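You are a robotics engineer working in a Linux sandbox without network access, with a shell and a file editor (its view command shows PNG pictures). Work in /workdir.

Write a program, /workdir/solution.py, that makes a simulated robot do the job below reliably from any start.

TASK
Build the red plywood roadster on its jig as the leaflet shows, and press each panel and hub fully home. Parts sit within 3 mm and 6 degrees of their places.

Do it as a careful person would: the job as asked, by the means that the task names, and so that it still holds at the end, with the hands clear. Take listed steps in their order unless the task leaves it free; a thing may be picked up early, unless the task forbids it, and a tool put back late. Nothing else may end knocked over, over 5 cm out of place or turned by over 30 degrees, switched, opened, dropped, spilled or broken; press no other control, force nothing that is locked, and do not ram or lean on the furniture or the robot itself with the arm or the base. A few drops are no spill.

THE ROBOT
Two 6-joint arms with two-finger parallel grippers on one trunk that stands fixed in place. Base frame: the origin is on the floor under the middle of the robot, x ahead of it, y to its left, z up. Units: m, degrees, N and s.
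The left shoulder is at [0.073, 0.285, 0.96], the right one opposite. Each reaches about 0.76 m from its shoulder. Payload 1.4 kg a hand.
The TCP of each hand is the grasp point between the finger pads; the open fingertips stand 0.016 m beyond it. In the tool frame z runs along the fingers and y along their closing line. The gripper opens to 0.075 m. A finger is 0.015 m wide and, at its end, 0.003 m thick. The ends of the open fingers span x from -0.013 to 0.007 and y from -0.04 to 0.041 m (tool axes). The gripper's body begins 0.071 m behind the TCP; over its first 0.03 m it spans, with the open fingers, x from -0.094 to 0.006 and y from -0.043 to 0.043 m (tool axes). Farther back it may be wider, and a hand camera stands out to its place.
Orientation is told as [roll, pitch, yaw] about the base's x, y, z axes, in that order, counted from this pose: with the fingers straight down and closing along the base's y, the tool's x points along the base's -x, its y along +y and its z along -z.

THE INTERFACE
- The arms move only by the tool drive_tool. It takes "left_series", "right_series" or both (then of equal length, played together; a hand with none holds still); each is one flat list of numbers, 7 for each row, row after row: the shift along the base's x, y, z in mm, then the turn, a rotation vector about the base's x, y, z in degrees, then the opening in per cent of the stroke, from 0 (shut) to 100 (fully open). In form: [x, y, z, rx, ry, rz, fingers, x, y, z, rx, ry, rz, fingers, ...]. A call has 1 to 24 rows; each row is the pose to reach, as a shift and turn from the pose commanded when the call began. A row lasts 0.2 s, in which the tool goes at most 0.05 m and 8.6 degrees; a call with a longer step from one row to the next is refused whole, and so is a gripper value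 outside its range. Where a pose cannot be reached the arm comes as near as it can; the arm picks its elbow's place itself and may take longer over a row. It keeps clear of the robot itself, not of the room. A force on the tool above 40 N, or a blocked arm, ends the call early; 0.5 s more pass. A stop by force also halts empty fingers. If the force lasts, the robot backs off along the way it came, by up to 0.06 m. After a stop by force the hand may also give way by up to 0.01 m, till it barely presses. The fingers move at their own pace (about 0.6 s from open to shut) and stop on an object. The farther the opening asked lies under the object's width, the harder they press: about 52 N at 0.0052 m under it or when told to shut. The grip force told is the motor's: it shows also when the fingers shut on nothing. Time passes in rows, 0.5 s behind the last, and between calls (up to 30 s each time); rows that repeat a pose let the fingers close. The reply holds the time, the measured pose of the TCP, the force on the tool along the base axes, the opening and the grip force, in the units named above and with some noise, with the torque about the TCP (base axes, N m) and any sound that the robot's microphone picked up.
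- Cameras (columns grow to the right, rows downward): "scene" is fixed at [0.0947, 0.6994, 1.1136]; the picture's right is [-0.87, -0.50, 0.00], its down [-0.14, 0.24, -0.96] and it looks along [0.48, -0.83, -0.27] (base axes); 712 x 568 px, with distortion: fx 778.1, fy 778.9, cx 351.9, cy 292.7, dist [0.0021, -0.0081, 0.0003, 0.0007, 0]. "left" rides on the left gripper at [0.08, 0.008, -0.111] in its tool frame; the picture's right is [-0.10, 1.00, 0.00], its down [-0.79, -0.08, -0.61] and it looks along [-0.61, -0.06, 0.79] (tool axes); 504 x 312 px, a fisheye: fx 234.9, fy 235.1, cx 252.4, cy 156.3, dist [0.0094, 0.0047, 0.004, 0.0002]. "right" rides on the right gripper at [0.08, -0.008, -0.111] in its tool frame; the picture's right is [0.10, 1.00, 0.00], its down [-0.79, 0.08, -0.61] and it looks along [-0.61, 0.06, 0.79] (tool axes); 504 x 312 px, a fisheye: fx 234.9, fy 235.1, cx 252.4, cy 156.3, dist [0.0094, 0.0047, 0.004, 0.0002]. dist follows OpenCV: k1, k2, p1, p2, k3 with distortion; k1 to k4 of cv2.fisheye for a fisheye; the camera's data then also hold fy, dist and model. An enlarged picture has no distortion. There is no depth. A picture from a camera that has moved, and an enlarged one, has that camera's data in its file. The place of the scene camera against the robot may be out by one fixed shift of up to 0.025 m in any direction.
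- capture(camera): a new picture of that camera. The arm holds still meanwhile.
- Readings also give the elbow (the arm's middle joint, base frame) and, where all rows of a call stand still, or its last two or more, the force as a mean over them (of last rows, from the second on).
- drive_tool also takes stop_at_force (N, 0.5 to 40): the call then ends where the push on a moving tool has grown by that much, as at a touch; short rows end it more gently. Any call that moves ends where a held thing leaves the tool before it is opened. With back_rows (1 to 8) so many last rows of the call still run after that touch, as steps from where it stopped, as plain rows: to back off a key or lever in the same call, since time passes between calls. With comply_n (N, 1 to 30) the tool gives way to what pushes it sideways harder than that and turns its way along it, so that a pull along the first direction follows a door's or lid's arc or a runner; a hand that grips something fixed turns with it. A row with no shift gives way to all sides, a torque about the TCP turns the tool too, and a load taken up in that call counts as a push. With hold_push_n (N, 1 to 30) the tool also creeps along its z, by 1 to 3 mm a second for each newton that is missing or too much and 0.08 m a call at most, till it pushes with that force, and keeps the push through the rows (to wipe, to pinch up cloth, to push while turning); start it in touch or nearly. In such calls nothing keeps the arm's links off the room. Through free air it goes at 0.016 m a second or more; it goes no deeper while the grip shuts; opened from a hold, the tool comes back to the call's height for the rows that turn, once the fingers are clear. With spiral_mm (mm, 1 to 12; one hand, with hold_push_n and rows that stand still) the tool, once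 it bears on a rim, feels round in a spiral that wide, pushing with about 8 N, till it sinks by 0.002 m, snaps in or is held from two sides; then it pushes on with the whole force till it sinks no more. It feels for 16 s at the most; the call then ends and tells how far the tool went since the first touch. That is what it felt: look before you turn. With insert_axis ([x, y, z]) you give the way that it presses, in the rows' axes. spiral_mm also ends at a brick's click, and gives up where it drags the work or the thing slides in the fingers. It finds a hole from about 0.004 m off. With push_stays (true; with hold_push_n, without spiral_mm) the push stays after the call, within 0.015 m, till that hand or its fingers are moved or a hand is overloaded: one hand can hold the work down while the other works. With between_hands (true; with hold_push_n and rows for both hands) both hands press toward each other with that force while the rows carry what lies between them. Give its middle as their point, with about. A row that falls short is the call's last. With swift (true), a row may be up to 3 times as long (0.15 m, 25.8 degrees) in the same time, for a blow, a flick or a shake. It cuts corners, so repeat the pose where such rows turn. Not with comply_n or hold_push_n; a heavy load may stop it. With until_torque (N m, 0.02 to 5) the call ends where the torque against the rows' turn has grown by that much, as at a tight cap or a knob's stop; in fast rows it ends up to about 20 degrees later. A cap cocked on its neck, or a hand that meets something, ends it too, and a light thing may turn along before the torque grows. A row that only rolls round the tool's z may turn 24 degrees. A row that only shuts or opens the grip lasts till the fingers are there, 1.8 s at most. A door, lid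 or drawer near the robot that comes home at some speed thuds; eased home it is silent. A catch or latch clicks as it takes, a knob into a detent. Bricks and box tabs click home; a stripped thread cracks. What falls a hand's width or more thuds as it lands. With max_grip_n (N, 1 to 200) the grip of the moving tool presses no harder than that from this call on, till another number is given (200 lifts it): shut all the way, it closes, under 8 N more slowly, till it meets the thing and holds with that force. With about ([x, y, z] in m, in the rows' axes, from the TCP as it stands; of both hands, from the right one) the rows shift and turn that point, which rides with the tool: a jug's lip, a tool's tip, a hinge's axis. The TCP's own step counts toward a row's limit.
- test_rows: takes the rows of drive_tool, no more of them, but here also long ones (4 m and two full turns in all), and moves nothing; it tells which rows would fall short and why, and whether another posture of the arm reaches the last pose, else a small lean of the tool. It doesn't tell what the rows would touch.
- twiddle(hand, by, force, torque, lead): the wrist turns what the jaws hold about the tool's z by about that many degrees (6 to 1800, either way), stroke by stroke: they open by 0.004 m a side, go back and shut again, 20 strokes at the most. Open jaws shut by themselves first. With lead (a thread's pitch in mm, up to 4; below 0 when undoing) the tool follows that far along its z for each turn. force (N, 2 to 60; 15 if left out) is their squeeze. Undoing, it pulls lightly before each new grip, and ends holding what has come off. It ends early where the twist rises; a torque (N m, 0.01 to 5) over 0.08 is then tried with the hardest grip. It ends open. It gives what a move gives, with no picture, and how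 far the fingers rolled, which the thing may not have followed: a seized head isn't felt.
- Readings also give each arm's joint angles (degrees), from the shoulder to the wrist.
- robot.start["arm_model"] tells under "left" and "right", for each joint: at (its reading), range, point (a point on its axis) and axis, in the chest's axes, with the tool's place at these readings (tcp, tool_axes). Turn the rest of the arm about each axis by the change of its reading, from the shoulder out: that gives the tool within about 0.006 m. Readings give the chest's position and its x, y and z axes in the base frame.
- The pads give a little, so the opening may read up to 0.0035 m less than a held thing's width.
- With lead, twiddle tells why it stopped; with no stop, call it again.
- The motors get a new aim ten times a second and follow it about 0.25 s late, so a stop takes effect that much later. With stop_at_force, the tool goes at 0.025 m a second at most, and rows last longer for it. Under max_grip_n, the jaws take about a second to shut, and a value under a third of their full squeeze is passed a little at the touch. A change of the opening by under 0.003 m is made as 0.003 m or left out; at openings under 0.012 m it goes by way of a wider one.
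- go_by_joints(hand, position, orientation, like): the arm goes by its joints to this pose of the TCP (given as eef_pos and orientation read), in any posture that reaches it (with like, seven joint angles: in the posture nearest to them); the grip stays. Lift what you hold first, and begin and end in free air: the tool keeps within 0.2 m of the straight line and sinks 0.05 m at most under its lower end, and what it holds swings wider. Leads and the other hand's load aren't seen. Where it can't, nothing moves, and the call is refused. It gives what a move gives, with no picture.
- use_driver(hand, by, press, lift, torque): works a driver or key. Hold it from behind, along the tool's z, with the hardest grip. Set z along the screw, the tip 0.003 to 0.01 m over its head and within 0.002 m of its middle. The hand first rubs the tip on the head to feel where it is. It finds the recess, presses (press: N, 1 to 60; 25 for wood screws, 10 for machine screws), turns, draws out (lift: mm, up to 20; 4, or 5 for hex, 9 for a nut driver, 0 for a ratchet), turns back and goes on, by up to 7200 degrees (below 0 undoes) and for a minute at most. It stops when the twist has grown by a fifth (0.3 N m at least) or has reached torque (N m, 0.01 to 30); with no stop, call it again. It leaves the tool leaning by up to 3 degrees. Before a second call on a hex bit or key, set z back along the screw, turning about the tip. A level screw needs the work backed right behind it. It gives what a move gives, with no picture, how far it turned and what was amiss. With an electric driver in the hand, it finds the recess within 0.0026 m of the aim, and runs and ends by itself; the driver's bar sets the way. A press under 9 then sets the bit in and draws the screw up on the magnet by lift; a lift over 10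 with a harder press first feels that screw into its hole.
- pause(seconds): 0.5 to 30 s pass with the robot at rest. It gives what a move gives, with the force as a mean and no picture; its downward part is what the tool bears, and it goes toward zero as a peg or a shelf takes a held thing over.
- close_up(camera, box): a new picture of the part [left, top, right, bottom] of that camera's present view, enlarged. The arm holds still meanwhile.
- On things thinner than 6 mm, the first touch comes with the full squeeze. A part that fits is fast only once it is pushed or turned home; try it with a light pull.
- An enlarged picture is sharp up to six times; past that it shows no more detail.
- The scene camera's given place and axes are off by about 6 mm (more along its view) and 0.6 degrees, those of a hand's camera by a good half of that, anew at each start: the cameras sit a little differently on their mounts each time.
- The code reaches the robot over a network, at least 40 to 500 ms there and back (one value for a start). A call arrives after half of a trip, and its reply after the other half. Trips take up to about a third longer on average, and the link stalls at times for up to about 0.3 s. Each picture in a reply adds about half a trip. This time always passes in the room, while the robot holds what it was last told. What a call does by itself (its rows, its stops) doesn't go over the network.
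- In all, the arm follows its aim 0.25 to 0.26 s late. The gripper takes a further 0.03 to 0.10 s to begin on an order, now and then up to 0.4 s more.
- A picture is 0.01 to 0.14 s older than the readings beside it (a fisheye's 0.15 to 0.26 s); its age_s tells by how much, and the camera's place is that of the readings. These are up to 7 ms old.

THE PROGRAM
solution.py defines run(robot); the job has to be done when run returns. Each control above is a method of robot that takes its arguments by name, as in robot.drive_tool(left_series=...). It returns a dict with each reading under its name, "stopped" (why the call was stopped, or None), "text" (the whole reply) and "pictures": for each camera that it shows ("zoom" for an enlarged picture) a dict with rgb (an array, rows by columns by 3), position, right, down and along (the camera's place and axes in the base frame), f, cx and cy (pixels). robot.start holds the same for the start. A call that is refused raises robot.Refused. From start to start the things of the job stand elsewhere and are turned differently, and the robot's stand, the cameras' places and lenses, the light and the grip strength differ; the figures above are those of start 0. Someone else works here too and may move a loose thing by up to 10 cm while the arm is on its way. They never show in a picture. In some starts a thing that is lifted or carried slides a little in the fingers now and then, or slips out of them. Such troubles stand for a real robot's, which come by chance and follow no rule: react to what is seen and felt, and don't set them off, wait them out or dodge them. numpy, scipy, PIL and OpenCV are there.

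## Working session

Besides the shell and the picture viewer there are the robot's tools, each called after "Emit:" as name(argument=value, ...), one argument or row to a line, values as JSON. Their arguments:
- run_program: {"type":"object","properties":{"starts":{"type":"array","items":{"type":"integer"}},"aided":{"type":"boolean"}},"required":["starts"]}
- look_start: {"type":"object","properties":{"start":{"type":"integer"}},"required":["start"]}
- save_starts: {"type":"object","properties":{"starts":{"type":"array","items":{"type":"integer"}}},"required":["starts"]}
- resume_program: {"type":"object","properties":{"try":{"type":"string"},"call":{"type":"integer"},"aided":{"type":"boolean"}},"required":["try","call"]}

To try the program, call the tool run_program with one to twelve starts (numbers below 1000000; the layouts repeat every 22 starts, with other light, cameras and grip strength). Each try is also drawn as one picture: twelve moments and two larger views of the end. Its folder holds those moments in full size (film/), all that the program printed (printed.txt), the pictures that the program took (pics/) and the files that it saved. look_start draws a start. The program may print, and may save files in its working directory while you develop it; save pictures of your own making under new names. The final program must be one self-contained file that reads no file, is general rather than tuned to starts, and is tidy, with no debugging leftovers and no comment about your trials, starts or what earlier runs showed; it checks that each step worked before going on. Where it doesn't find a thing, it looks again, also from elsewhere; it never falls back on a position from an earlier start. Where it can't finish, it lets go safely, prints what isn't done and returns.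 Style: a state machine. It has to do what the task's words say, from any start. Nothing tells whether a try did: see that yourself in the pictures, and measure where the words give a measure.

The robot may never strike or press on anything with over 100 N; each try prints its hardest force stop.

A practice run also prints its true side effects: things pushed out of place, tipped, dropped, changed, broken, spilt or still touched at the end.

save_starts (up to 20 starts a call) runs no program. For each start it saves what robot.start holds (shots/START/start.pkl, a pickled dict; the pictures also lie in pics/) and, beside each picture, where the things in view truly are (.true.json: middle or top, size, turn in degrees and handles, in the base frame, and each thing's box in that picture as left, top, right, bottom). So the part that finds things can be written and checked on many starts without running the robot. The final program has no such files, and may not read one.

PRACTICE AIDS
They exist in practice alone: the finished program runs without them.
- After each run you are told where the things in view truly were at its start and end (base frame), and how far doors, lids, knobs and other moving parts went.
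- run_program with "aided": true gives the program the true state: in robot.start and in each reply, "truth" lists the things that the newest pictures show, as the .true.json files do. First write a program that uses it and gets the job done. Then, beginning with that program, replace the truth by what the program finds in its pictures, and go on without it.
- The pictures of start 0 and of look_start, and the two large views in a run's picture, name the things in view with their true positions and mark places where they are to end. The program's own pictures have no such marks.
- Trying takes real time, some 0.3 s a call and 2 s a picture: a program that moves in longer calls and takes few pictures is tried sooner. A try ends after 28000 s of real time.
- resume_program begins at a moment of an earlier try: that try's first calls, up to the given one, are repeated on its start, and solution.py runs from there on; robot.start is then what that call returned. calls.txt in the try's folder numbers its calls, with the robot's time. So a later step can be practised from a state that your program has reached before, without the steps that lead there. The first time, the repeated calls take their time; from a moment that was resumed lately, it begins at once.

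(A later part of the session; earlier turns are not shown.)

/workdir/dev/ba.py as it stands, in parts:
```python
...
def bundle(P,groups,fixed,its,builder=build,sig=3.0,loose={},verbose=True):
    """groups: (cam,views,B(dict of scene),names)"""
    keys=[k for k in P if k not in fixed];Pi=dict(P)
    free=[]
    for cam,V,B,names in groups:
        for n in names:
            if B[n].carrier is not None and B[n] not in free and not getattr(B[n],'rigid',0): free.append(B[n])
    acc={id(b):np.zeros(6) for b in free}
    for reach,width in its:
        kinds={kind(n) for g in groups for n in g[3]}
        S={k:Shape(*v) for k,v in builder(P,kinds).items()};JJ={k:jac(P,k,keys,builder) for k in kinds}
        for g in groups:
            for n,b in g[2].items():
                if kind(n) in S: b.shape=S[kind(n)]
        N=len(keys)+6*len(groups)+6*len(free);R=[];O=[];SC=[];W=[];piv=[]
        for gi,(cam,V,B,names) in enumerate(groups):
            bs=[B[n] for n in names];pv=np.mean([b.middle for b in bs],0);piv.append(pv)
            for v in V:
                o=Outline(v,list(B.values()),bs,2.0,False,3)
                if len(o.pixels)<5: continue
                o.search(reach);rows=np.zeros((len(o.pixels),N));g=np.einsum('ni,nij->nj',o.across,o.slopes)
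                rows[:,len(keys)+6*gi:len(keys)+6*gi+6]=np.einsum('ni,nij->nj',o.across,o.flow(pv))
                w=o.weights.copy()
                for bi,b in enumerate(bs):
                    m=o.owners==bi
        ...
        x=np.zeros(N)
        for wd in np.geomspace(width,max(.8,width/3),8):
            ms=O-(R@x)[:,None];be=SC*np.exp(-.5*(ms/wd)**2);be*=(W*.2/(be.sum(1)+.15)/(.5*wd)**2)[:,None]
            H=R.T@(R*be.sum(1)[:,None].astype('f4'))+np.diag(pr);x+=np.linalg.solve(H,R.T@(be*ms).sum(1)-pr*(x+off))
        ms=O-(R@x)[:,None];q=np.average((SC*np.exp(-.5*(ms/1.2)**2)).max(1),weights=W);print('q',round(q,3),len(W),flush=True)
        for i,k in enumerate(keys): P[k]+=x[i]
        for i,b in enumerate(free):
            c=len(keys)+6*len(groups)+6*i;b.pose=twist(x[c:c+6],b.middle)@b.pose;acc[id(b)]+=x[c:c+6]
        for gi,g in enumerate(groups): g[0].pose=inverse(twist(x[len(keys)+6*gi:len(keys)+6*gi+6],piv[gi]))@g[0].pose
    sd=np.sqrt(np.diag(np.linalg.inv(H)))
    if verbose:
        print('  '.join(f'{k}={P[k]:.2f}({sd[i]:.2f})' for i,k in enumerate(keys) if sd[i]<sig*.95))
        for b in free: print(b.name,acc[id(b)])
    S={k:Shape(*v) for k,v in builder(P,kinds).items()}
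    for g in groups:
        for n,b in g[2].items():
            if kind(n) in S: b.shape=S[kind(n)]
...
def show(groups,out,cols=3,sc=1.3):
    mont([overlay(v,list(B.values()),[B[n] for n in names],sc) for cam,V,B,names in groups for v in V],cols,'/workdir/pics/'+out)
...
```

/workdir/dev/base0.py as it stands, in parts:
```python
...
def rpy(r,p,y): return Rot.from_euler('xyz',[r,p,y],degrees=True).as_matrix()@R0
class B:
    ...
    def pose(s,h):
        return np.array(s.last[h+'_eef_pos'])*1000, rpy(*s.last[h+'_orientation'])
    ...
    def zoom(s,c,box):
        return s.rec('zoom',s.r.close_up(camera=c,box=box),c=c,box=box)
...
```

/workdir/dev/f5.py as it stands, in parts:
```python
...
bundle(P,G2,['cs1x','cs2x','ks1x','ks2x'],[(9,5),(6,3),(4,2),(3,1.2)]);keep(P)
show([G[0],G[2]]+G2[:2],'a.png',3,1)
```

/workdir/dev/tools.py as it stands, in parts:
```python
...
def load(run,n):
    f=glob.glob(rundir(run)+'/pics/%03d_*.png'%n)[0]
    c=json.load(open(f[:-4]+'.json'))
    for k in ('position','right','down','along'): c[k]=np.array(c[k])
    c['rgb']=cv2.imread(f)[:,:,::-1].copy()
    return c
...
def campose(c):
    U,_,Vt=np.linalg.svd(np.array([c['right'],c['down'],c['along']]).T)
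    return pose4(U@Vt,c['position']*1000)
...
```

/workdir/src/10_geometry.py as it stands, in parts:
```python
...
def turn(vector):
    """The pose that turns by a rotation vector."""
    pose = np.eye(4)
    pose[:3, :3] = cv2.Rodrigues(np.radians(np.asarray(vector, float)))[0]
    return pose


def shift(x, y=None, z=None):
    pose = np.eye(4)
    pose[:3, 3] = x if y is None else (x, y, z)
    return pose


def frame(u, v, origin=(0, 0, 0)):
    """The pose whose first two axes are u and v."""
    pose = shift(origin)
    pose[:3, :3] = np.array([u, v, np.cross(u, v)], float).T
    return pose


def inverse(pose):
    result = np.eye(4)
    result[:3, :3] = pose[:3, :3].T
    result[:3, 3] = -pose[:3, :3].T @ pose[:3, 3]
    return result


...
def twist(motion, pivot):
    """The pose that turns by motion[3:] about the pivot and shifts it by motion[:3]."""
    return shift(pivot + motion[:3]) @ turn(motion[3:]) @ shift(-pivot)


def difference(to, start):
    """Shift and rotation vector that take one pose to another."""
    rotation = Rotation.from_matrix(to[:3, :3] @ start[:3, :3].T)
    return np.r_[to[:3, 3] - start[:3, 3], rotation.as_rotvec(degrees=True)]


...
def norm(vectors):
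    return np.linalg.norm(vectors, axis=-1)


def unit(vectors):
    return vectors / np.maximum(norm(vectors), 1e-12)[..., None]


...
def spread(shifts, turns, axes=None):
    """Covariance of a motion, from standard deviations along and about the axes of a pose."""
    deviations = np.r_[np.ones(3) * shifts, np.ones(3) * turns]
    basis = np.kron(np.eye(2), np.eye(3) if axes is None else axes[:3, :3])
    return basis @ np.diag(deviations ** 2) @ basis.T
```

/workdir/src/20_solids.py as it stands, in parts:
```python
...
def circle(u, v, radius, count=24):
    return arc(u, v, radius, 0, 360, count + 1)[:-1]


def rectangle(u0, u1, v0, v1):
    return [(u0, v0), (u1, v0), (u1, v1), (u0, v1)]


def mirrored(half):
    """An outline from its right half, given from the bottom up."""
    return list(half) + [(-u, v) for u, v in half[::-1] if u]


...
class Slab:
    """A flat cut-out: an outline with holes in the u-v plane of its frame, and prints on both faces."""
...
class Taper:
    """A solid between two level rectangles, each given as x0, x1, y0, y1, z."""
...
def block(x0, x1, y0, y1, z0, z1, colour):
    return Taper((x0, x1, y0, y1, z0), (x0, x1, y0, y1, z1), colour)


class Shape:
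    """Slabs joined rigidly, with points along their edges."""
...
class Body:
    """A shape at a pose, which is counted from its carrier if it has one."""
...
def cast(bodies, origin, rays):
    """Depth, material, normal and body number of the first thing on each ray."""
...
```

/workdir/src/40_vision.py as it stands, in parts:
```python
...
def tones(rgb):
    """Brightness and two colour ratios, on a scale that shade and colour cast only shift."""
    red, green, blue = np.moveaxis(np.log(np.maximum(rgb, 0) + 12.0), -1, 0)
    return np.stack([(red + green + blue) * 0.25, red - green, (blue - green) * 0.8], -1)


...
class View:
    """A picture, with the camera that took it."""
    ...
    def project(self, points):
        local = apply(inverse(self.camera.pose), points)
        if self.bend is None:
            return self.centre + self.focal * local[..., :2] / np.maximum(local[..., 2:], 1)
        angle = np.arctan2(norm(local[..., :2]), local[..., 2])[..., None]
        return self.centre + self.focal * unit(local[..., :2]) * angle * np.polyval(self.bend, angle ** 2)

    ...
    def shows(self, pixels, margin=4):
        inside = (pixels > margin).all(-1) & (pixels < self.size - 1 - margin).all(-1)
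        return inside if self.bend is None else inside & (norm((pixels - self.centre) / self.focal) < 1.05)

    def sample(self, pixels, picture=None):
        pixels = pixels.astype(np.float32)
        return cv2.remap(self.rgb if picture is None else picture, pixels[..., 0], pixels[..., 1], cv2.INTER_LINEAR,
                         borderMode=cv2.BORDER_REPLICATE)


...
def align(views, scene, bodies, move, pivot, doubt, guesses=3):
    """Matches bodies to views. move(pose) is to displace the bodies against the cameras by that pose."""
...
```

View /workdir/pics/a.png

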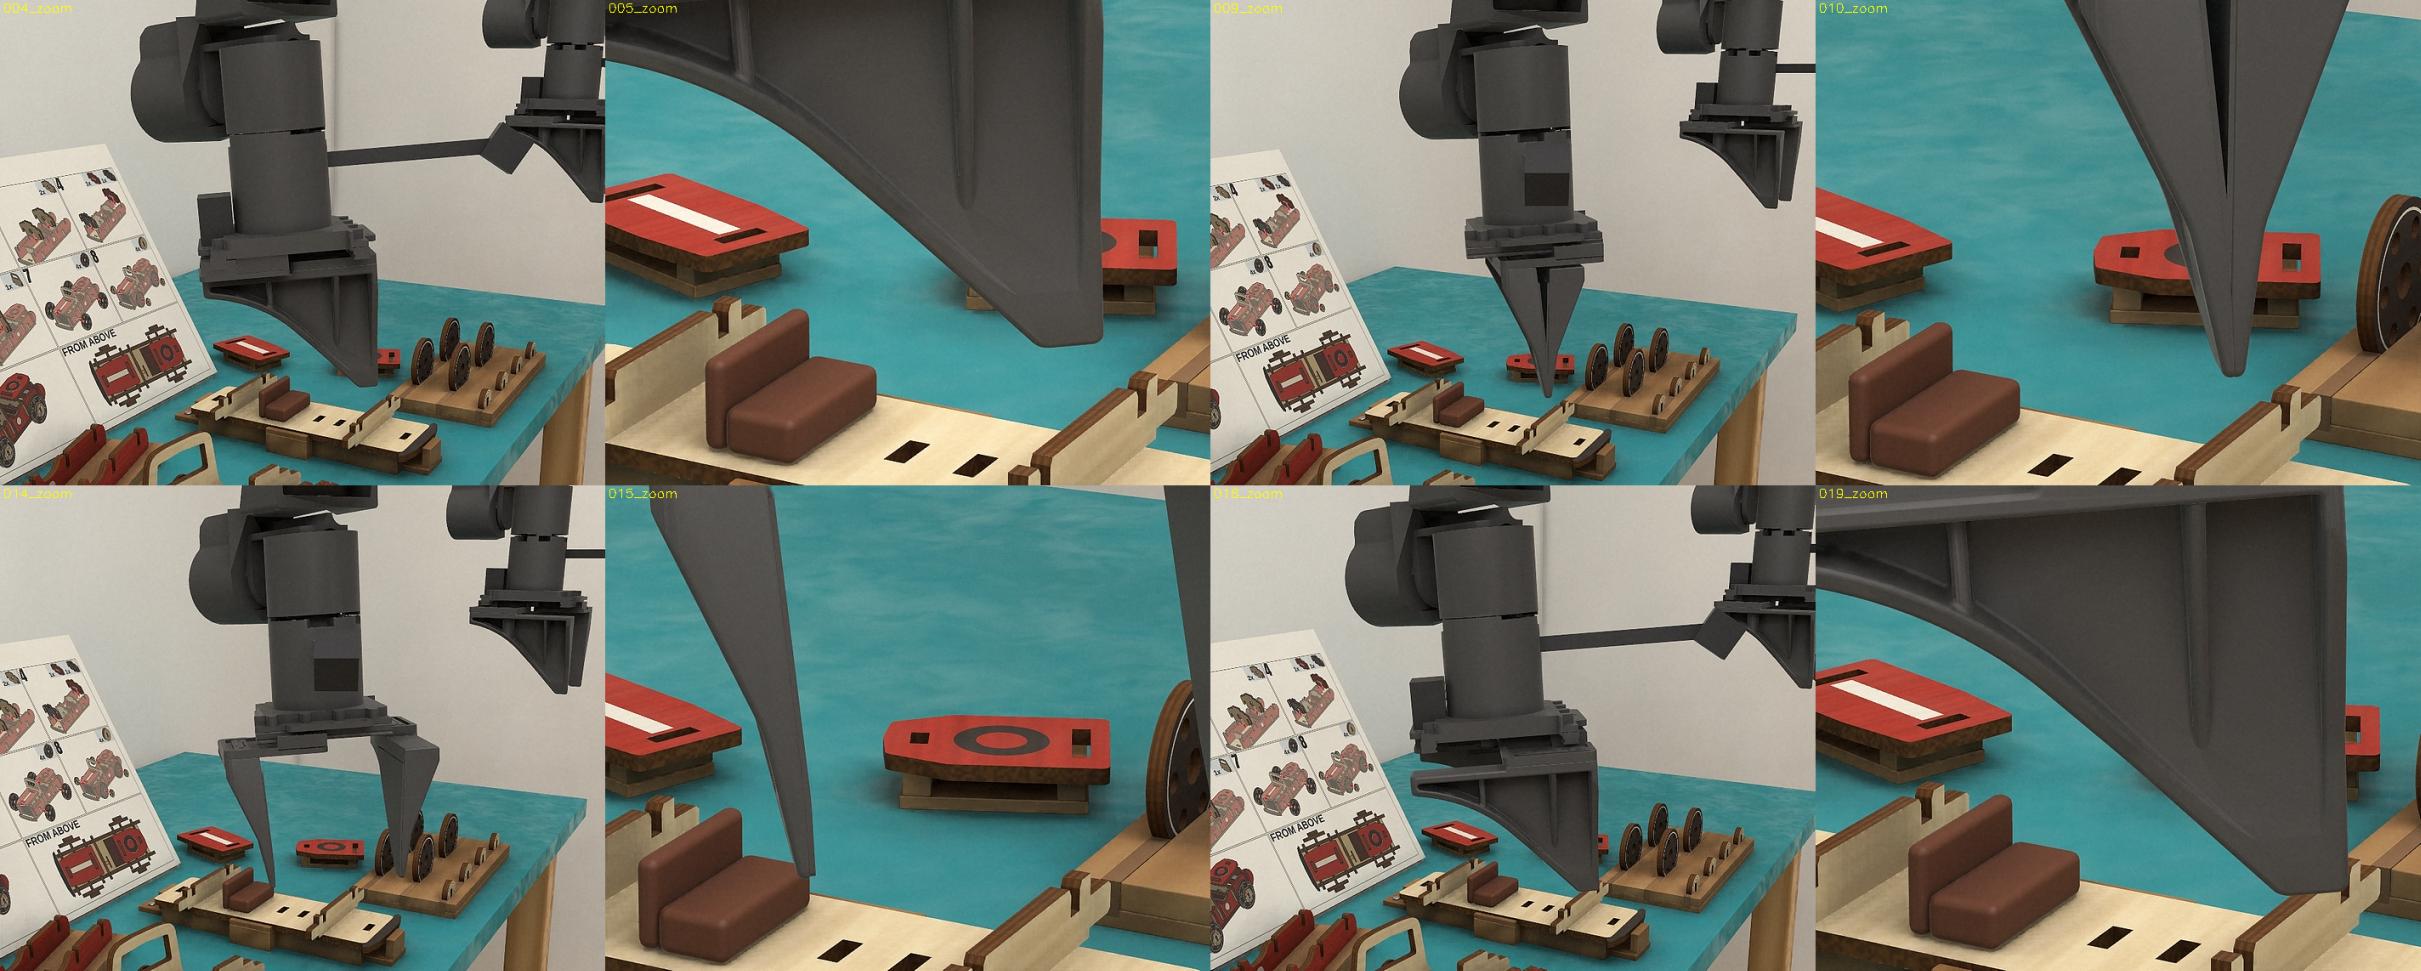

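```bash
cd /workdir/dev; python3 - <<'EOF'
s=open('ba.py').read()
s=s.replace("    acc={id(b):np.zeros(6) for b in free}\n","    acc={id(b):np.zeros(6) for b in free}\n    cams=[]\n    for g in groups:\n        if g[0] not in cams: cams.append(g[0])\n")
s=s.replace("6*len(groups)","6*len(cams)").replace("W=[];piv=[]","W=[];piv=[c.pose[:3,3].copy() for c in cams]")
s=s.replace("bs=[B[n] for n in names];pv=np.mean([b.middle for b in bs],0);piv.append(pv)","bs=[B[n] for n in names];gi=cams.index(cam);pv=piv[gi]")
s=s.replace("[1e-3]*6*len(cams),","*[getattr(c,'prior',[1e-4]*6) for c in cams],").replace("[0]*6*len(cams),","*[-difference(c.pose,getattr(c,'nominal',c.pose)) for c in cams],")
s=s.replace("for gi,g in enumerate(groups): g[0].pose=inverse(twist(x[len(keys)+6*gi:len(keys)+6*gi+6],piv[gi]))@g[0].pose","for gi,c in enumerate(cams): c.pose=inverse(twist(x[len(keys)+6*gi:len(keys)+6*gi+6],piv[gi]))@c.pose")
open('ba.py','w').write(s)
EOF
cat > f6.py <<'EOF'
from ba import *
import glob
from base0 import rpy
F=dict(z0=16,f0=5.5,b0=-2.5,t0=1.8,z1=14,f1=7,b1=-5,t1=2.6,z2=-13,f2=7,b2=-32,t2=5.8,z3=-24,f3=7,b3=-45,t3=9.5,z4=-38,b4=-68,z5=-52,f5=7,b5=-94,t5=20,g3=.5,g5=2,z6=-60)
def fb(P,which):
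    p=type('p',(),P);k=(p.z4-p.z3)/(p.z5-p.z3);m=lambda a,b:a+(b-a)*k
    L=[(p.b0,p.f0,0,p.t0,p.z0),(p.b1,p.f1,0,p.t1,p.z1),(p.b2,p.f2,0,p.t2,p.z2),(p.b3,p.f3,p.g3,p.t3,p.z3),(p.b4,m(p.f3,p.f5),m(p.g3,p.g5),m(p.t3,p.t5),p.z4),(p.b5,p.f5,p.g5,p.t5,p.z5),(p.b5,p.f5,p.g5,p.t5,p.z6)]
    o={}
    for n,s in(('fa',1),('fb',-1)):
        M=[(a,b,c*s,d*s,z) for a,b,c,d,z in L];o[n]=[Taper(a,b,HAND,True) for a,b in zip(M,M[1:])]
    o['palm']=[block(-94,14,-60,60,-110,-58,HAND)]
    return {k:o[k] for k in which}
S={k:Shape(*v) for k,v in fb(F,['fa','fb','palm']).items()}
def hand(w,cam):
    back=Body('back',Shape(block(-20,20,-20,20,1000,1010,TABLE)),None,cam);back.shape.slabs=[block(-3000,3000,-3000,3000,1000,1010,TABLE)];back.shape.radius=1e5
    return dict(fa=Body('fa',S['fa'],shift(0,w/2,0)),fb=Body('fb',S['fb'],shift(0,-w/2,0)),palm=Body('palm',S['palm']),back=back)
def tool(d,h): 
    T=shift(np.array(d[h+'_eef_pos'])*1000);T[:3,:3]=rpy(*d[h+'_orientation']);return T
def ld(f):
    c=json.load(open(f[:-4]+'.json'))
    for k in ('position','right','down','along'): c[k]=np.array(c[k])
    c['rgb']=cv2.imread(f)[:,:,::-1].copy();return c
def view(c,cam):
    v=View(c,cam);v.raw=c['rgb'];return v
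G=[];CM=[]
for run in sorted(glob.glob('../runs/011*')):
    L=pickle.load(open(run+'/log.pkl','rb'));fs=sorted(glob.glob(run+'/pics/*zoom.png'));i=0;cams={}
    for l in L:
        if 'left_eef_pos' in l['r']: r=l['r']
        if l['kind']=='zoom':
            h=l['args']['c'];c=ld(fs[i]);i+=1
            if h not in cams:
                cam=cams[h]=Body('cam',None,inverse(tool(r,h))@campose(c));cam.nominal=cam.pose;cam.prior=1/np.array([3.5]*3+[.35]*3)**2;CM.append((run[-7:],h,cam));new=True
            cam=cams[h];B=hand(r[h+'_grip_width']*1000,cam);V=[view(c,cam)]
            if new:
                def mv(T): cam.pose=inverse(T)@cam.pose
                fit=align(V,list(B.values()),[B['fa'],B['fb']],mv,cam.pose[:3,3].copy(),spread(4,.35));new=False;print(round(fit.quality,2),end=' ')
            if i%6 in(1,4,0): G.append((cam,V,B,['fa','fb']))
L=pickle.load(open('../runs/008_start0/log.pkl','rb'));fs=sorted(glob.glob('../runs/008_start0/pics/*zoom.png'));i=0;G2=[]
for l in L:
    if 'left_eef_pos' in l['r']: r=l['r']
    if l['kind']=='zoom':
        c=ld(fs[i]);i+=1
        if i%2==0:
            cam=Body('cam',None,inverse(tool(r,'left'))@campose(c));B=hand(r['left_grip_width']*1000,cam);V=[view(c,cam)]
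            def mv(T): cam.pose=inverse(T)@cam.pose
            fit=align(V,list(B.values()),[B['fa'],B['fb']],mv,np.zeros(3),spread(10,2));print(round(fit.quality,2),end=' ')
            cam.nominal=cam.pose;cam.prior=1/np.array([30]*3+[3]*3)**2;G2.append((cam,V,B,['fa','fb']))
bundle(F,G+G2,['z0','z6','f1'],[(9,5),(6,3),(4,2),(3,1.2),(3,1.2)],fb)
for n,h,c in CM: print(n,h,difference(c.pose,c.nominal))
print(np.mean([difference(c.pose,c.nominal) for _,_,c in CM],0),np.std([difference(c.pose,c.nominal) for _,_,c in CM],0))
for _,h,c in CM[:2]: print(h,c.nominal.round(4).tolist())
show(G[:3]+G[9:11]+G2[:3],'a.png',4,.9)
EOF
time python3 f6.py
```

```text
0.81 0.49 0.81 0.68 0.69 0.63 0.67 0.32 0.57 0.48 0.8 0.66 0.33 0.57 0.59 0.56 q 0.473 6292
q 0.541 6253
q 0.559 6264
q 0.56 6196
q 0.558 6236
f0=4.74(0.10)  b0=-5.31(0.20)  t0=-0.07(0.01)  z1=13.54(0.10)  b1=-9.23(0.12)  t1=1.69(0.01)  z2=-13.51(0.11)  f2=7.26(0.08)  b2=-28.32(0.12)  t2=6.43(0.02)  z3=-22.21(0.37)  f3=7.84(0.08)  b3=-37.25(0.35)  t3=9.64(0.15)  z4=-42.24(1.12)  b4=-68.03(1.76)  z5=-56.44(0.34)  f5=7.43(0.17)  b5=-92.45(2.49)  t5=24.30(0.14)  g3=0.80(0.05)  g5=3.43(0.12)
_start0 right [ 1.58  0.7  -1.74  0.33 -0.1   0.19]
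_start0 left [-1.69 -3.18  3.93  0.08 -0.04 -0.14]
start10 right [-1.64 -1.17  0.14  0.46  0.08  0.6 ]
start10 left [ 1.45  0.89 -5.8  -0.02 -0.09 -0.16]
start14 right [ 0.97 -0.97  4.89  0.29  0.22  0.6 ]
start14 left [ 0.25 -1.16  1.49 -0.13 -0.24 -0.06]
_start3 right [-2.78  0.64  3.21 -0.   -0.32  0.23]
_start3 left [-0.76  0.64  2.79  0.1   0.12  0.59]
_start5 right [-3.1   1.85  1.37  0.69 -0.15  0.57]
_start5 left [-5.13 -4.23  3.22 -0.29 -0.05  0.2 ]
_start9 right [-4.52  1.05  6.44  0.42  0.11  0.05]
_start9 left [-0.59  0.51 -1.59 -0.47  0.45 -0.32]
[-1.33 -0.37  1.53  0.12 -0.    0.2 ] [2.14 1.76 3.22 0.32 0.2  0.32]
right [[0.097, -0.7864, -0.61, 80.3303], [0.9953, 0.0771, 0.0588, -8.3087], [0.0008, -0.6128, 0.7902, -111.3214], [0.0, 0.0, 0.0, 1.0]]
left [[-0.0992, -0.7869, -0.6091, 80.5611], [0.9951, -0.0783, -0.0609, 7.7199], [0.0002, -0.6121, 0.7908, -110.4386], [0.0, 0.0, 0.0, 1.0]]
real	0m6.700s
user	0m7.443s
sys	0m0.304s
```

View /workdir/pics/a.png

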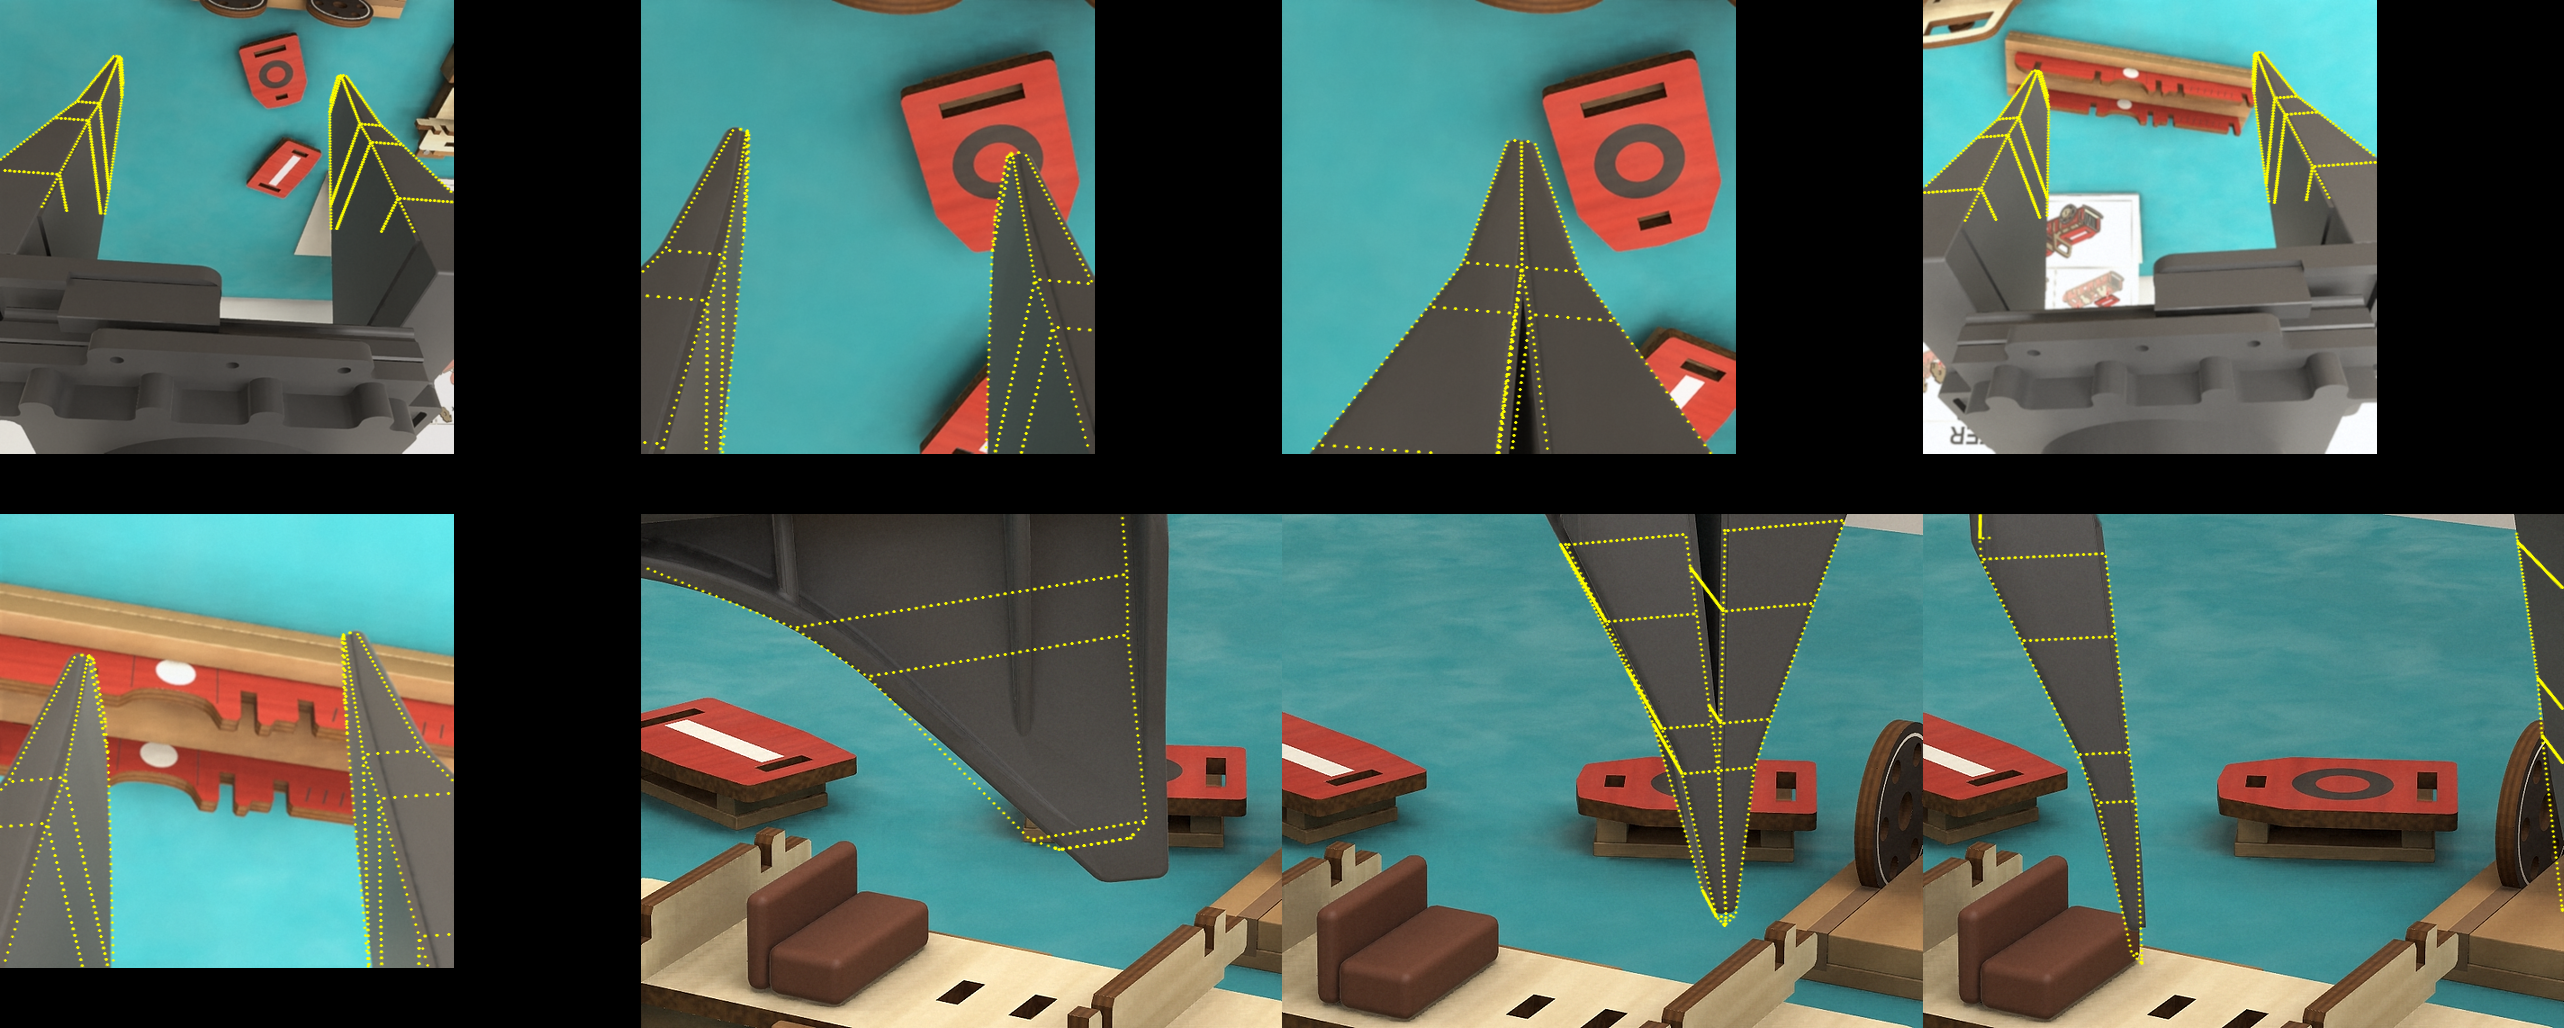

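```bash
cd /workdir/dev; python3 - <<'EOF'
s=open('f6.py').read()
a=s.index("F=dict(");b=s.index("\ndef fb")
s=s[:a]+"F=dict(z0=16,f0=5.5,b0=-4,t0=1.7,z1=14.5,f1=7,b1=-5.9,t1=2,z2=-13.5,f2=7,b2=-35.6,t2=6.3,z3=-24,f3=7,b3=-48,t3=10.2,z4=-36,b4=-68,z5=-54,f5=7,b5=-94,t5=22,g3=.8,g5=3,z6=-60)"+s[b:]
s=s.replace("block(-94,14,-60,60,-110,-58,HAND)","block(-94,9,-60,60,-110,-60,HAND)")
a=s.index("L=pickle.load(open('../runs/008");b=s.index("bundle(F")
s=s[:a]+"G2=[]\n"+s[b:]
s=s.replace("['z0','z6','f1']","['z0','z6','f1','f0','z1','b0','t0','z3','z4','z5','b5','g3','g5']").replace("G[:3]+G[9:11]+G2[:3]","G[:3]+G[9:12]").replace("'a.png',4,.9","'a.png',3,1")
s=s.replace("for _,h,c in CM[:2]: print(h,c.nominal.round(4).tolist())","for h in('left','right'): print(h,np.mean([c.nominal for _,k,c in CM if k==h],0)[:3].round(4).tolist())")
open('f6.py','w').write(s)
EOF
python3 f6.py
```

```text
0.7 0.47 0.72 0.6 0.6 0.55 0.56 0.32 0.49 0.34 0.68 0.57 q 0.447 5780
q 0.549 5779
q 0.559 5711
q 0.562 5719
q 0.562 5692
b1=-7.71(0.10)  t1=1.73(0.01)  z2=-13.87(0.10)  f2=8.11(0.07)  b2=-28.02(0.12)  t2=6.40(0.02)  f3=8.28(0.08)  b3=-37.10(0.19)  t3=10.50(0.04)  b4=-57.39(1.93)  f5=8.95(0.21)  t5=22.70(0.12)
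_start0 right [ 2.2   0.74 -1.78  0.35 -0.1   0.19]
_start0 left [-1.04 -3.22  3.94  0.05 -0.07 -0.13]
start10 right [-0.98 -1.14  0.11  0.5   0.06  0.58]
start10 left [ 2.3   0.84 -5.75 -0.05 -0.21 -0.16]
start14 right [ 1.76 -1.01  4.9   0.3   0.13  0.57]
start14 left [ 1.08 -1.18  1.61 -0.14 -0.37 -0.05]
_start3 right [-1.97  0.65  3.28  0.02 -0.44  0.21]
_start3 left [1.04 0.87 1.28 0.1  0.03 0.88]
_start5 right [-2.31  1.88  1.41  0.71 -0.24  0.55]
_start5 left [-4.42 -4.19  3.13 -0.3  -0.07  0.25]
_start9 right [-3.88  1.05  6.41  0.43  0.1   0.03]
_start9 left [ 0.24  0.54 -1.48 -0.49  0.33 -0.29]
[-0.5  -0.35  1.42  0.12 -0.07  0.22] [2.21 1.77 3.18 0.33 0.21 0.34]
left [[-0.0973, -0.7869, -0.6093, 80.4073], [0.9953, -0.0771, -0.0593, 7.7845], [-0.0003, -0.6122, 0.7907, -110.5467]]
right [[0.0979, -0.7867, -0.6096, 80.3656], [0.9952, 0.0774, 0.0599, -7.9371], [0.0001, -0.6125, 0.7905, -111.0116]]
```

View /workdir/pics/a.png

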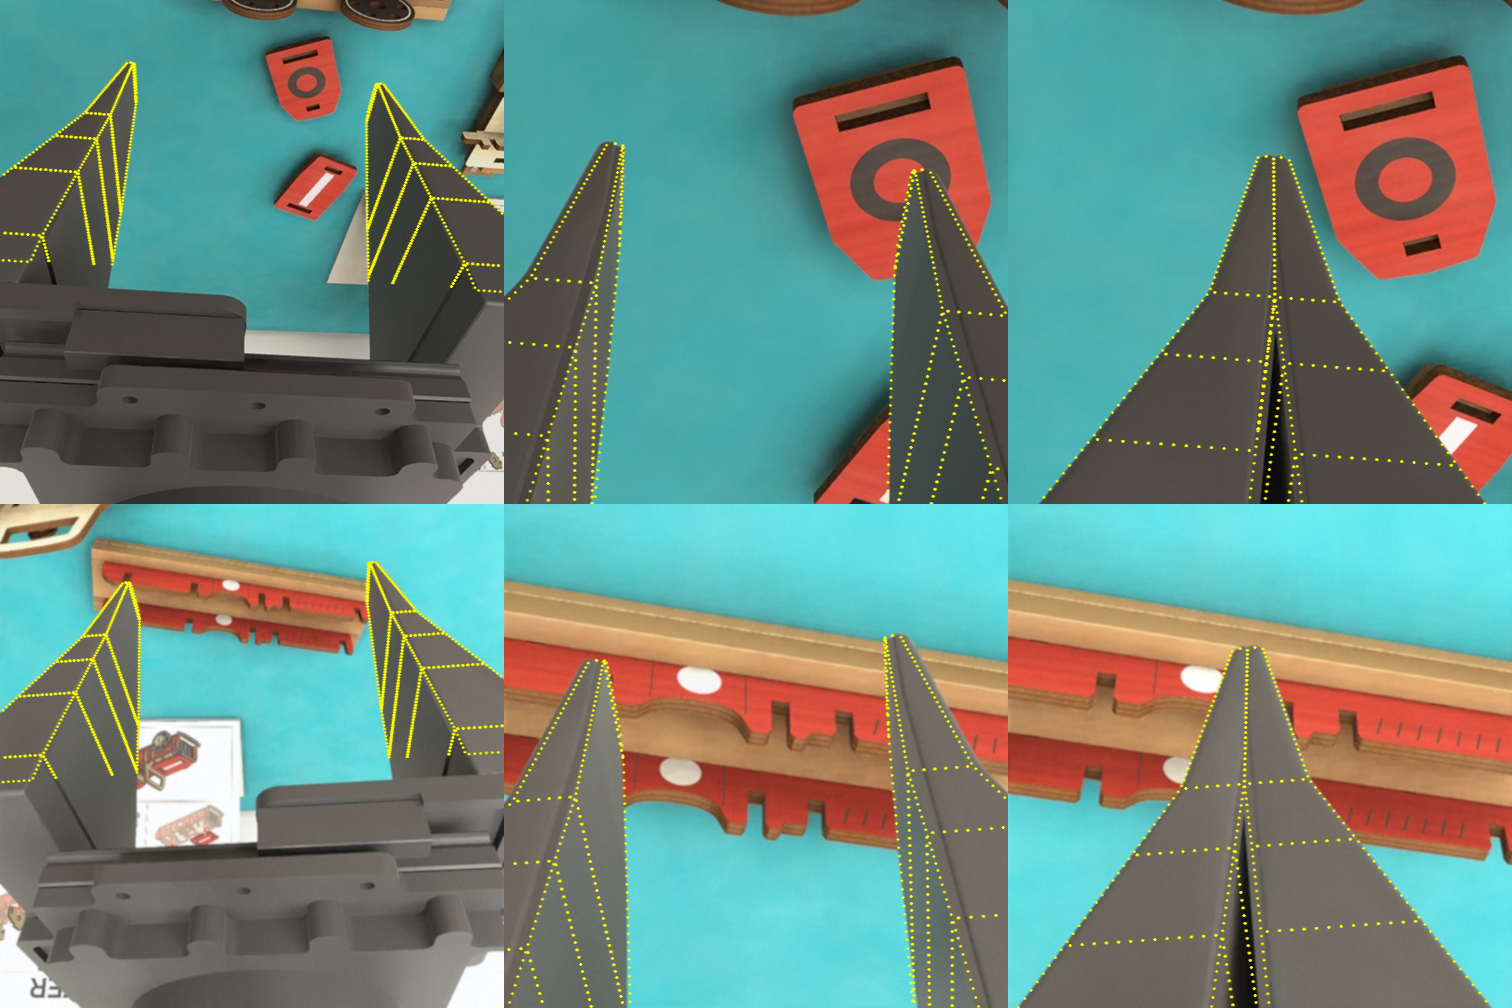

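```bash
cd /workdir
cat > src/30_models.py <<'EOF'
# ------------------------------------------------------------------------------------------- the kit and the workplace
# The car's frame has x from nose to tail and its origin in the middle of the floor's top face. A part's own frame is
# parallel to it when the part is in place.

TABLE_HEIGHT, FLOOR_HEIGHT, POCKET_HEIGHT, STAND_HEIGHT = 740.0, 26.0, 7.0, 14.0
ACROSS, ALONG = frame(Y, Z), frame(X, Z)
AXLES, TRACK, AXLE_HEIGHT, STUB_END = (-70, 70), 33, 8, 59.5
RADIATOR_X, FRONT_WALL_X, WINDSCREEN_X, REAR_WALL_X, TAILBOARD_X = STATIONS = (-103, -36, -14, 46, 103)


def slot(u, edge, bottom, edge_beyond=None):
    """The corners of a chamfered slot that opens at an edge, counter-clockwise round the panel."""
    sign = np.sign(edge - bottom)
    beyond = edge if edge_beyond is None else edge_beyond
    return [(u + sign * 4.8, edge), (u + sign * 3.2, edge - sign * 1.6), (u + sign * 3.2, bottom),
            (u - sign * 3.2, bottom), (u - sign * 3.2, beyond - sign * 1.6), (u - sign * 4.8, beyond)]


def lengthwise(half):
    """An outline that is symmetric about u, from (half width, u) pairs."""
    return [(u, v) for v, u in mirrored(half)]


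def mortise(u, half_width):
    return rectangle(u - 3.27, u + 3.27, -half_width - 0.27, half_width + 0.27)


def chassis_shape():
    floor = arc(109, 31, 5, 0, 90, 4) + arc(-109, 31, 5, 90, 180, 4)
    axle = mirrored([(44, 0), (44, 3), (57.9, 3), (STUB_END, 4.6), (STUB_END, 11.4), (57.9, 13), (44, 13), (44, 20)]
                    + slot(TRACK, 20, 11))
    bumper = lengthwise([(38, -114), (42.5, -113), (42.5, -118.4), (14, -125.2)])
    low = -FLOOR_HEIGHT
    return Shape(Slab(floor + [(-u, -v) for u, v in floor], [mortise(x, 8) for x in STATIONS], pose=shift(0, 0, -3)),
                 *[Slab(axle, pose=shift(x, 0, 0) @ ACROSS) for x in AXLES],
                 Slab(bumper, face=BLACK, pose=shift(0, 0, -3)),
                 block(10.3, 31.6, -26.6, 26.6, 0, 12, LEATHER), block(31.6, 37.8, -26.6, 26.6, 0, 27.2, LEATHER),
                 block(-108, 108, -30, 30, low, -6, BEECH), block(-132.8, -125, -14, 14, low, -2, BEECH),
                 block(116, 124, -14, 14, low, -2, BEECH), block(-134, 146, -20, 20, low, low + 5, BEECH),
                 block(-21.8, 21.8, 36.8, 42, low, -2, BEECH), block(-21.8, 21.8, -42, -36.8, low, -2, BEECH))


def side_shape():
    door = [(15.2 + 17.2 * u, 36 - 8.3 * v) for u, v in arc(0, 0, 1, 0, 180, 9)]
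    outline = ([(-113, 0)] + slot(AXLES[0], 0, 11) + slot(AXLES[1], 0, 11)
               + [(119, 0), (125.5, 10), (126.8, 19), (123.5, 28.4), (119.8, 32.2), (112.2, 36)]
               + slot(TAILBOARD_X, 36, 22) + slot(REAR_WALL_X, 36, 22) + door + [(-4, 40)] + slot(WINDSCREEN_X, 40, 22)
               + [(-21.6, 40), (-24.6, 36)] + slot(FRONT_WALL_X, 36, 22) + slot(RADIATOR_X, 36, 22) + [(-113, 36)])
    return Shape(Slab(outline, prints=[(circle(14, 17, 7.5), WHITE)], face=RED, pose=ALONG))


FEET = [(6.4, -5), (8, -3.4), (8, 0)] + slot(TRACK, 0, 22, 8) + [(43, 8), (43, 34)]


def cross_shape(tab, holes=(), prints=(), face=PALE):
    outline = mirrored(FEET + [(40, 37), (30, 38), (27, 44), (tab, 44), (tab, 50.4), (tab - 1.6, 52)])
    return Shape(Slab(outline, holes, prints, face=face, pose=ACROSS))


def lamps(radius, colour):
    return [(circle(u, 30, radius, 16), colour) for u in (-TRACK, TRACK)]


def windscreen_shape():
    outline = mirrored(FEET + [(39, 39), (33.2, 74.5), (31, 79), (26.7, 82), (0, 84)])
    return Shape(Slab(outline, [mirrored([(28, 52), (25, 74), (0, 76)])], pose=ACROSS))


def wheel_shape():
    holes = [circle(0, 0, 6.2)] + [circle(u, v, 3.8, 16) for u, v in circle(0, 0, 18.2, 6)]
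    ring = [(circle(0, 0, 24.65, 48), WHITE), (circle(0, 0, 23.5, 48), BLACK)]
    return Shape(Slab(circle(0, 0, 28, 48), holes, ring, face=BLACK, pose=ALONG))


SHAPES = {
    "chassis": chassis_shape(),
    "side": side_shape(),
    "wall": cross_shape(15, holes=[circle(0, 22, 8)]),
    "radiator": cross_shape(10, face=BLACK, prints=lamps(5.3, YELLOW) + [
        (rectangle(u - 0.85, u + 0.85, 6, 38), METAL) for u in range(-18, 19, 6)]),
    "tailboard": cross_shape(6, face=RED, prints=lamps(4, ORANGE) + [(rectangle(-16, 16, 14, 26), WHITE)]),
    "windscreen": windscreen_shape(),
    "engine cover": Shape(Slab(lengthwise([(22.3, -44.5), (24.3, -42.5), (28, -10.5), (28, 42.5), (26, 44.5)]),
                               [mortise(-33.5, 10), mortise(33.5, 15)], [(rectangle(-27.5, 27.5, -5, 5), WHITE)],
                               face=RED)),
    "rear deck": Shape(Slab(lengthwise([(26, -40), (28, -38), (28, 16), (18, 38), (0, 40)]),
                            [mortise(-30, 15), mortise(27, 6)],
                            [(circle(-2, 0, 17, 32), BLACK), (circle(-2, 0, 9), RED)], face=RED)),
    "wheel": wheel_shape(),
    "hub": Shape(Slab(circle(0, 0, 13, 32), [rectangle(-3.2, 3.2, -5.2, 5.2)], pose=ALONG)),
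    "side rack": Shape(block(-35, 35, -130, 130, 0, 18, BEECH)),
    "panel rack": Shape(block(-52, 52, -105, 105, 0, 17.7, BEECH)),
    "wheel rack": Shape(block(-56, 56, -110, 110, 0, 15.7, BEECH)),
    "stand": Shape(block(-32, 32, -19, 19, 0, STAND_HEIGHT, BEECH)),
    "table": Shape(block(150, 1100, -800, 800, TABLE_HEIGHT - 30, TABLE_HEIGHT, TABLE)),
}


def pocket(kind, x, y, z, yaw=0):
    return kind, shift(x, y, POCKET_HEIGHT + z) @ turn(yaw * Z)


POCKETS = {
    "side rack": [pocket("side", x, 7, 0, -90) for x in (-21, 21)],
    "panel rack": [pocket("radiator", -38, 50, 5), pocket("tailboard", -38, -50, 5), pocket("wall", 0, 50, 5),
                   pocket("wall", 0, -50, 5), pocket("windscreen", 39, 0, 5)],
    "wheel rack": [pocket("wheel", x, y, 28, 90) for x in (0, 42) for y in (-45, 45)]
                  + [pocket("hub", -42, y, 13, 90) for y in (-90, -30, 30, 90)],
}


def finger_shape(sign):
    levels = [(-4, 5.5, 0, 1.7, 16), (-7, 7, 0, 1.75, 14.5), (-28, 8.1, 0, 6.4, -13.9), (-37, 8.3, 0.8, 10.5, -24),
              (-57, 8.6, 1.7, 15.4, -36), (-94, 9, 3, 22.7, -54), (-94, 9, 3, 22.7, -62)]
    back = [(-11, -9, 1.9, 2.3, 10), (-48, -37, 3.5, 9, -24), (-90, -80, 4, 16, -45)]
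    pieces = []
    for rectangles, sharp in ((levels, True), (back, False)):
        rectangles = [(x0, x1, sign * y0, sign * y1, z) for x0, x1, y0, y1, z in rectangles]
        pieces += [Taper(first, second, HAND, sharp) for first, second in zip(rectangles, rectangles[1:])]
    return Shape(*pieces)


SHAPES.update({
    "finger": finger_shape(1),
    "thumb": finger_shape(-1),
    "palm": Shape(block(-94, 9, -44, 44, -101, -61, HAND), block(-74, -14, -30, 30, -200, -101, HAND)),
    "mount": Shape(block(-14, 76, -12, 12, -128, -116, HAND), block(72, 103, -20, 20, -136, -104, HAND)),
})
EOF
cat > src/45_search.py <<'EOF'
# ------------------------------------------------------------------------------------------------------------ search

CELL, REGION = 3.0, (270, 840, -620, 620)


def colour_maps(view, scene, height):
    """Maps of the level at a height, seen from above: which cells show, and which look like each kind of surface."""
    xs, ys = np.arange(REGION[0], REGION[1], CELL), np.arange(REGION[2], REGION[3], CELL)
    points = np.stack(np.meshgrid(xs, ys, [height], indexing="ij"), -1)[:, :, 0]
    pixels = view.project(points)
    origin = view.camera.pose[:3, 3]
    shown = view.shows(pixels)
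    shown[shown] = cast(scene, origin, unit(points[shown] - origin))[3] < 0
    tone = tones(view.sample(pixels))
    nominal = tones(COLOURS)
    tone -= np.median(tone[shown & (tone[..., 1] < -0.3)], 0) * (1, 0, 0) - nominal[TABLE] * (1, 0, 0)
    kinds = np.array([TABLE, PALE, BEECH, BURNT, RED, BLACK, WHITE])
    nearest = kinds[norm((tone[:, :, None] - nominal[kinds]) * (0.7, 1, 1)).argmin(-1)]
    nearest[tone[..., 1] < -0.35] = TABLE
    return shown, np.where(shown, nearest, NOTHING)


def places(maps, size, inside, outside, count):
    """The likeliest poses on the table of a rectangle, by the worth of each colour inside it and round it."""
    shown, colours = maps
    worth = np.zeros((2, len(COLOURS)), np.float32)
    for row, values in zip(worth, (inside, outside)):
        row[list(values)] = list(values.values())
    layers = np.dstack([worth[0][colours], worth[1][colours]])
    side = int(np.hypot(*shown.shape))
    inner = tuple(int(length / CELL) | 1 for length in size[::-1])
    outer = tuple(length + 8 for length in inner)
    found = []
    for yaw in range(0, 180, 6):
        matrix = cv2.getRotationMatrix2D((shown.shape[1] / 2, shown.shape[0] / 2), -yaw, 1)
        matrix[:, 2] += (side - shown.shape[1]) / 2, (side - shown.shape[0]) / 2
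        turned = cv2.warpAffine(layers, matrix, (side, side))
        within, around = cv2.blur(turned, inner), cv2.blur(turned[..., 1], outer)
        share = np.prod(inner) / np.prod(outer)
        score = within[..., 0] + 0.6 * (around - share * within[..., 1]) / (1 - share)
        for _ in range(count):
            _, best, _, spot = cv2.minMaxLoc(score)
            column, row = cv2.invertAffineTransform(matrix) @ (*spot, 1)
            found.append((best, REGION[0] + row * CELL, REGION[2] + column * CELL, yaw))
            cv2.circle(score, spot, min(inner), -9, -1)
    chosen = []
    for score, x, y, yaw in sorted(found, reverse=True):
        if score > 0.3 and all(np.hypot(x - other[0], y - other[1]) > 0.6 * min(size) for other in chosen):
            chosen.append((x, y, yaw))
    return [shift(x, y, TABLE_HEIGHT) @ turn(yaw * Z) for x, y, yaw in chosen[:count]]
EOF
python3 - <<'EOF'
import pickle,numpy as np
for s in range(20):
    d=pickle.load(open(f'/workdir/shots/{s}/start.pkl','rb'))
    print(s,d['chest position'],d['left_eef_pos'],d['left_orientation'],d['right_eef_pos'],d['right_orientation']) if s%3==0 else 0
print([k for k in d]);print({k:v for k,v in d['pictures']['left'].items() if k!='rgb'})
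EOF
```

```text
0 [-0.0, -0.0, 0.9599] [0.2744, 0.0182, 1.0024] [-0.4, -1.3, -1.1] [0.219, -0.5076, 0.9732] [0.1, 0.7, -0.7]
3 [0.0002, 0.0001, 0.96] [0.2748, 0.0128, 0.9767] [-0.4, -1.3, -1.0] [0.3268, -0.3521, 0.9749] [0.1, -0.5, 1.3]
6 [0.0, -0.0002, 0.9599] [0.2794, 0.4287, 0.9729] [0.4, 2.2, 0.7] [0.2351, -0.4907, 0.9733] [0.0, 0.9, -0.9]
9 [0.0, -0.0001, 0.9599] [0.3142, 0.1187, 0.9757] [-0.2, -1.0, -1.0] [0.2996, -0.1423, 0.9756] [1.2, -0.2, 0.9]
12 [-0.0001, 0.0001, 0.96] [0.3124, 0.11, 0.9767] [-1.2, -0.1, -1.1] [0.3035, -0.139, 1.0041] [1.0, -0.6, 0.9]
15 [-0.0001, 0.0001, 0.9599] [0.2639, 0.4638, 0.992] [0.5, 1.1, 0.9] [0.2617, -0.4634, 1.0073] [-0.2, 0.4, -0.9]
18 [0.0, -0.0001, 0.96] [0.323, 0.0967, 0.9764] [-0.4, -1.0, -0.6] [0.2419, -0.4842, 0.9716] [0.5, 0.6, -0.7]
['stopped', 'text', 'time', 'left_eef_pos', 'left_orientation', 'left_force', 'left_torque', 'left_grip_width', 'left_grasp_force', 'left_joint angles', 'left_elbow', 'right_eef_pos', 'right_orientation', 'right_force', 'right_torque', 'right_grip_width', 'right_grasp_force', 'right_joint angles', 'right_elbow', 'chest position', 'chest axes', 'pictures', 'arm_model']
{'position': array([0.2222, 0.3974, 1.0869]), 'right': array([ 0.0847,  0.9964, -0.0056]), 'down': array([ 0.808 , -0.0654,  0.5855]), 'along': array([ 0.5829, -0.0542, -0.8107]), 'f': 234.9, 'cx': 252.4, 'cy': 156.3, 'fy': 235.1, 'dist': array([0.0094, 0.0047, 0.004 , 0.0002]), 'model': 'fisheye', 'age_s': 0.214}
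```

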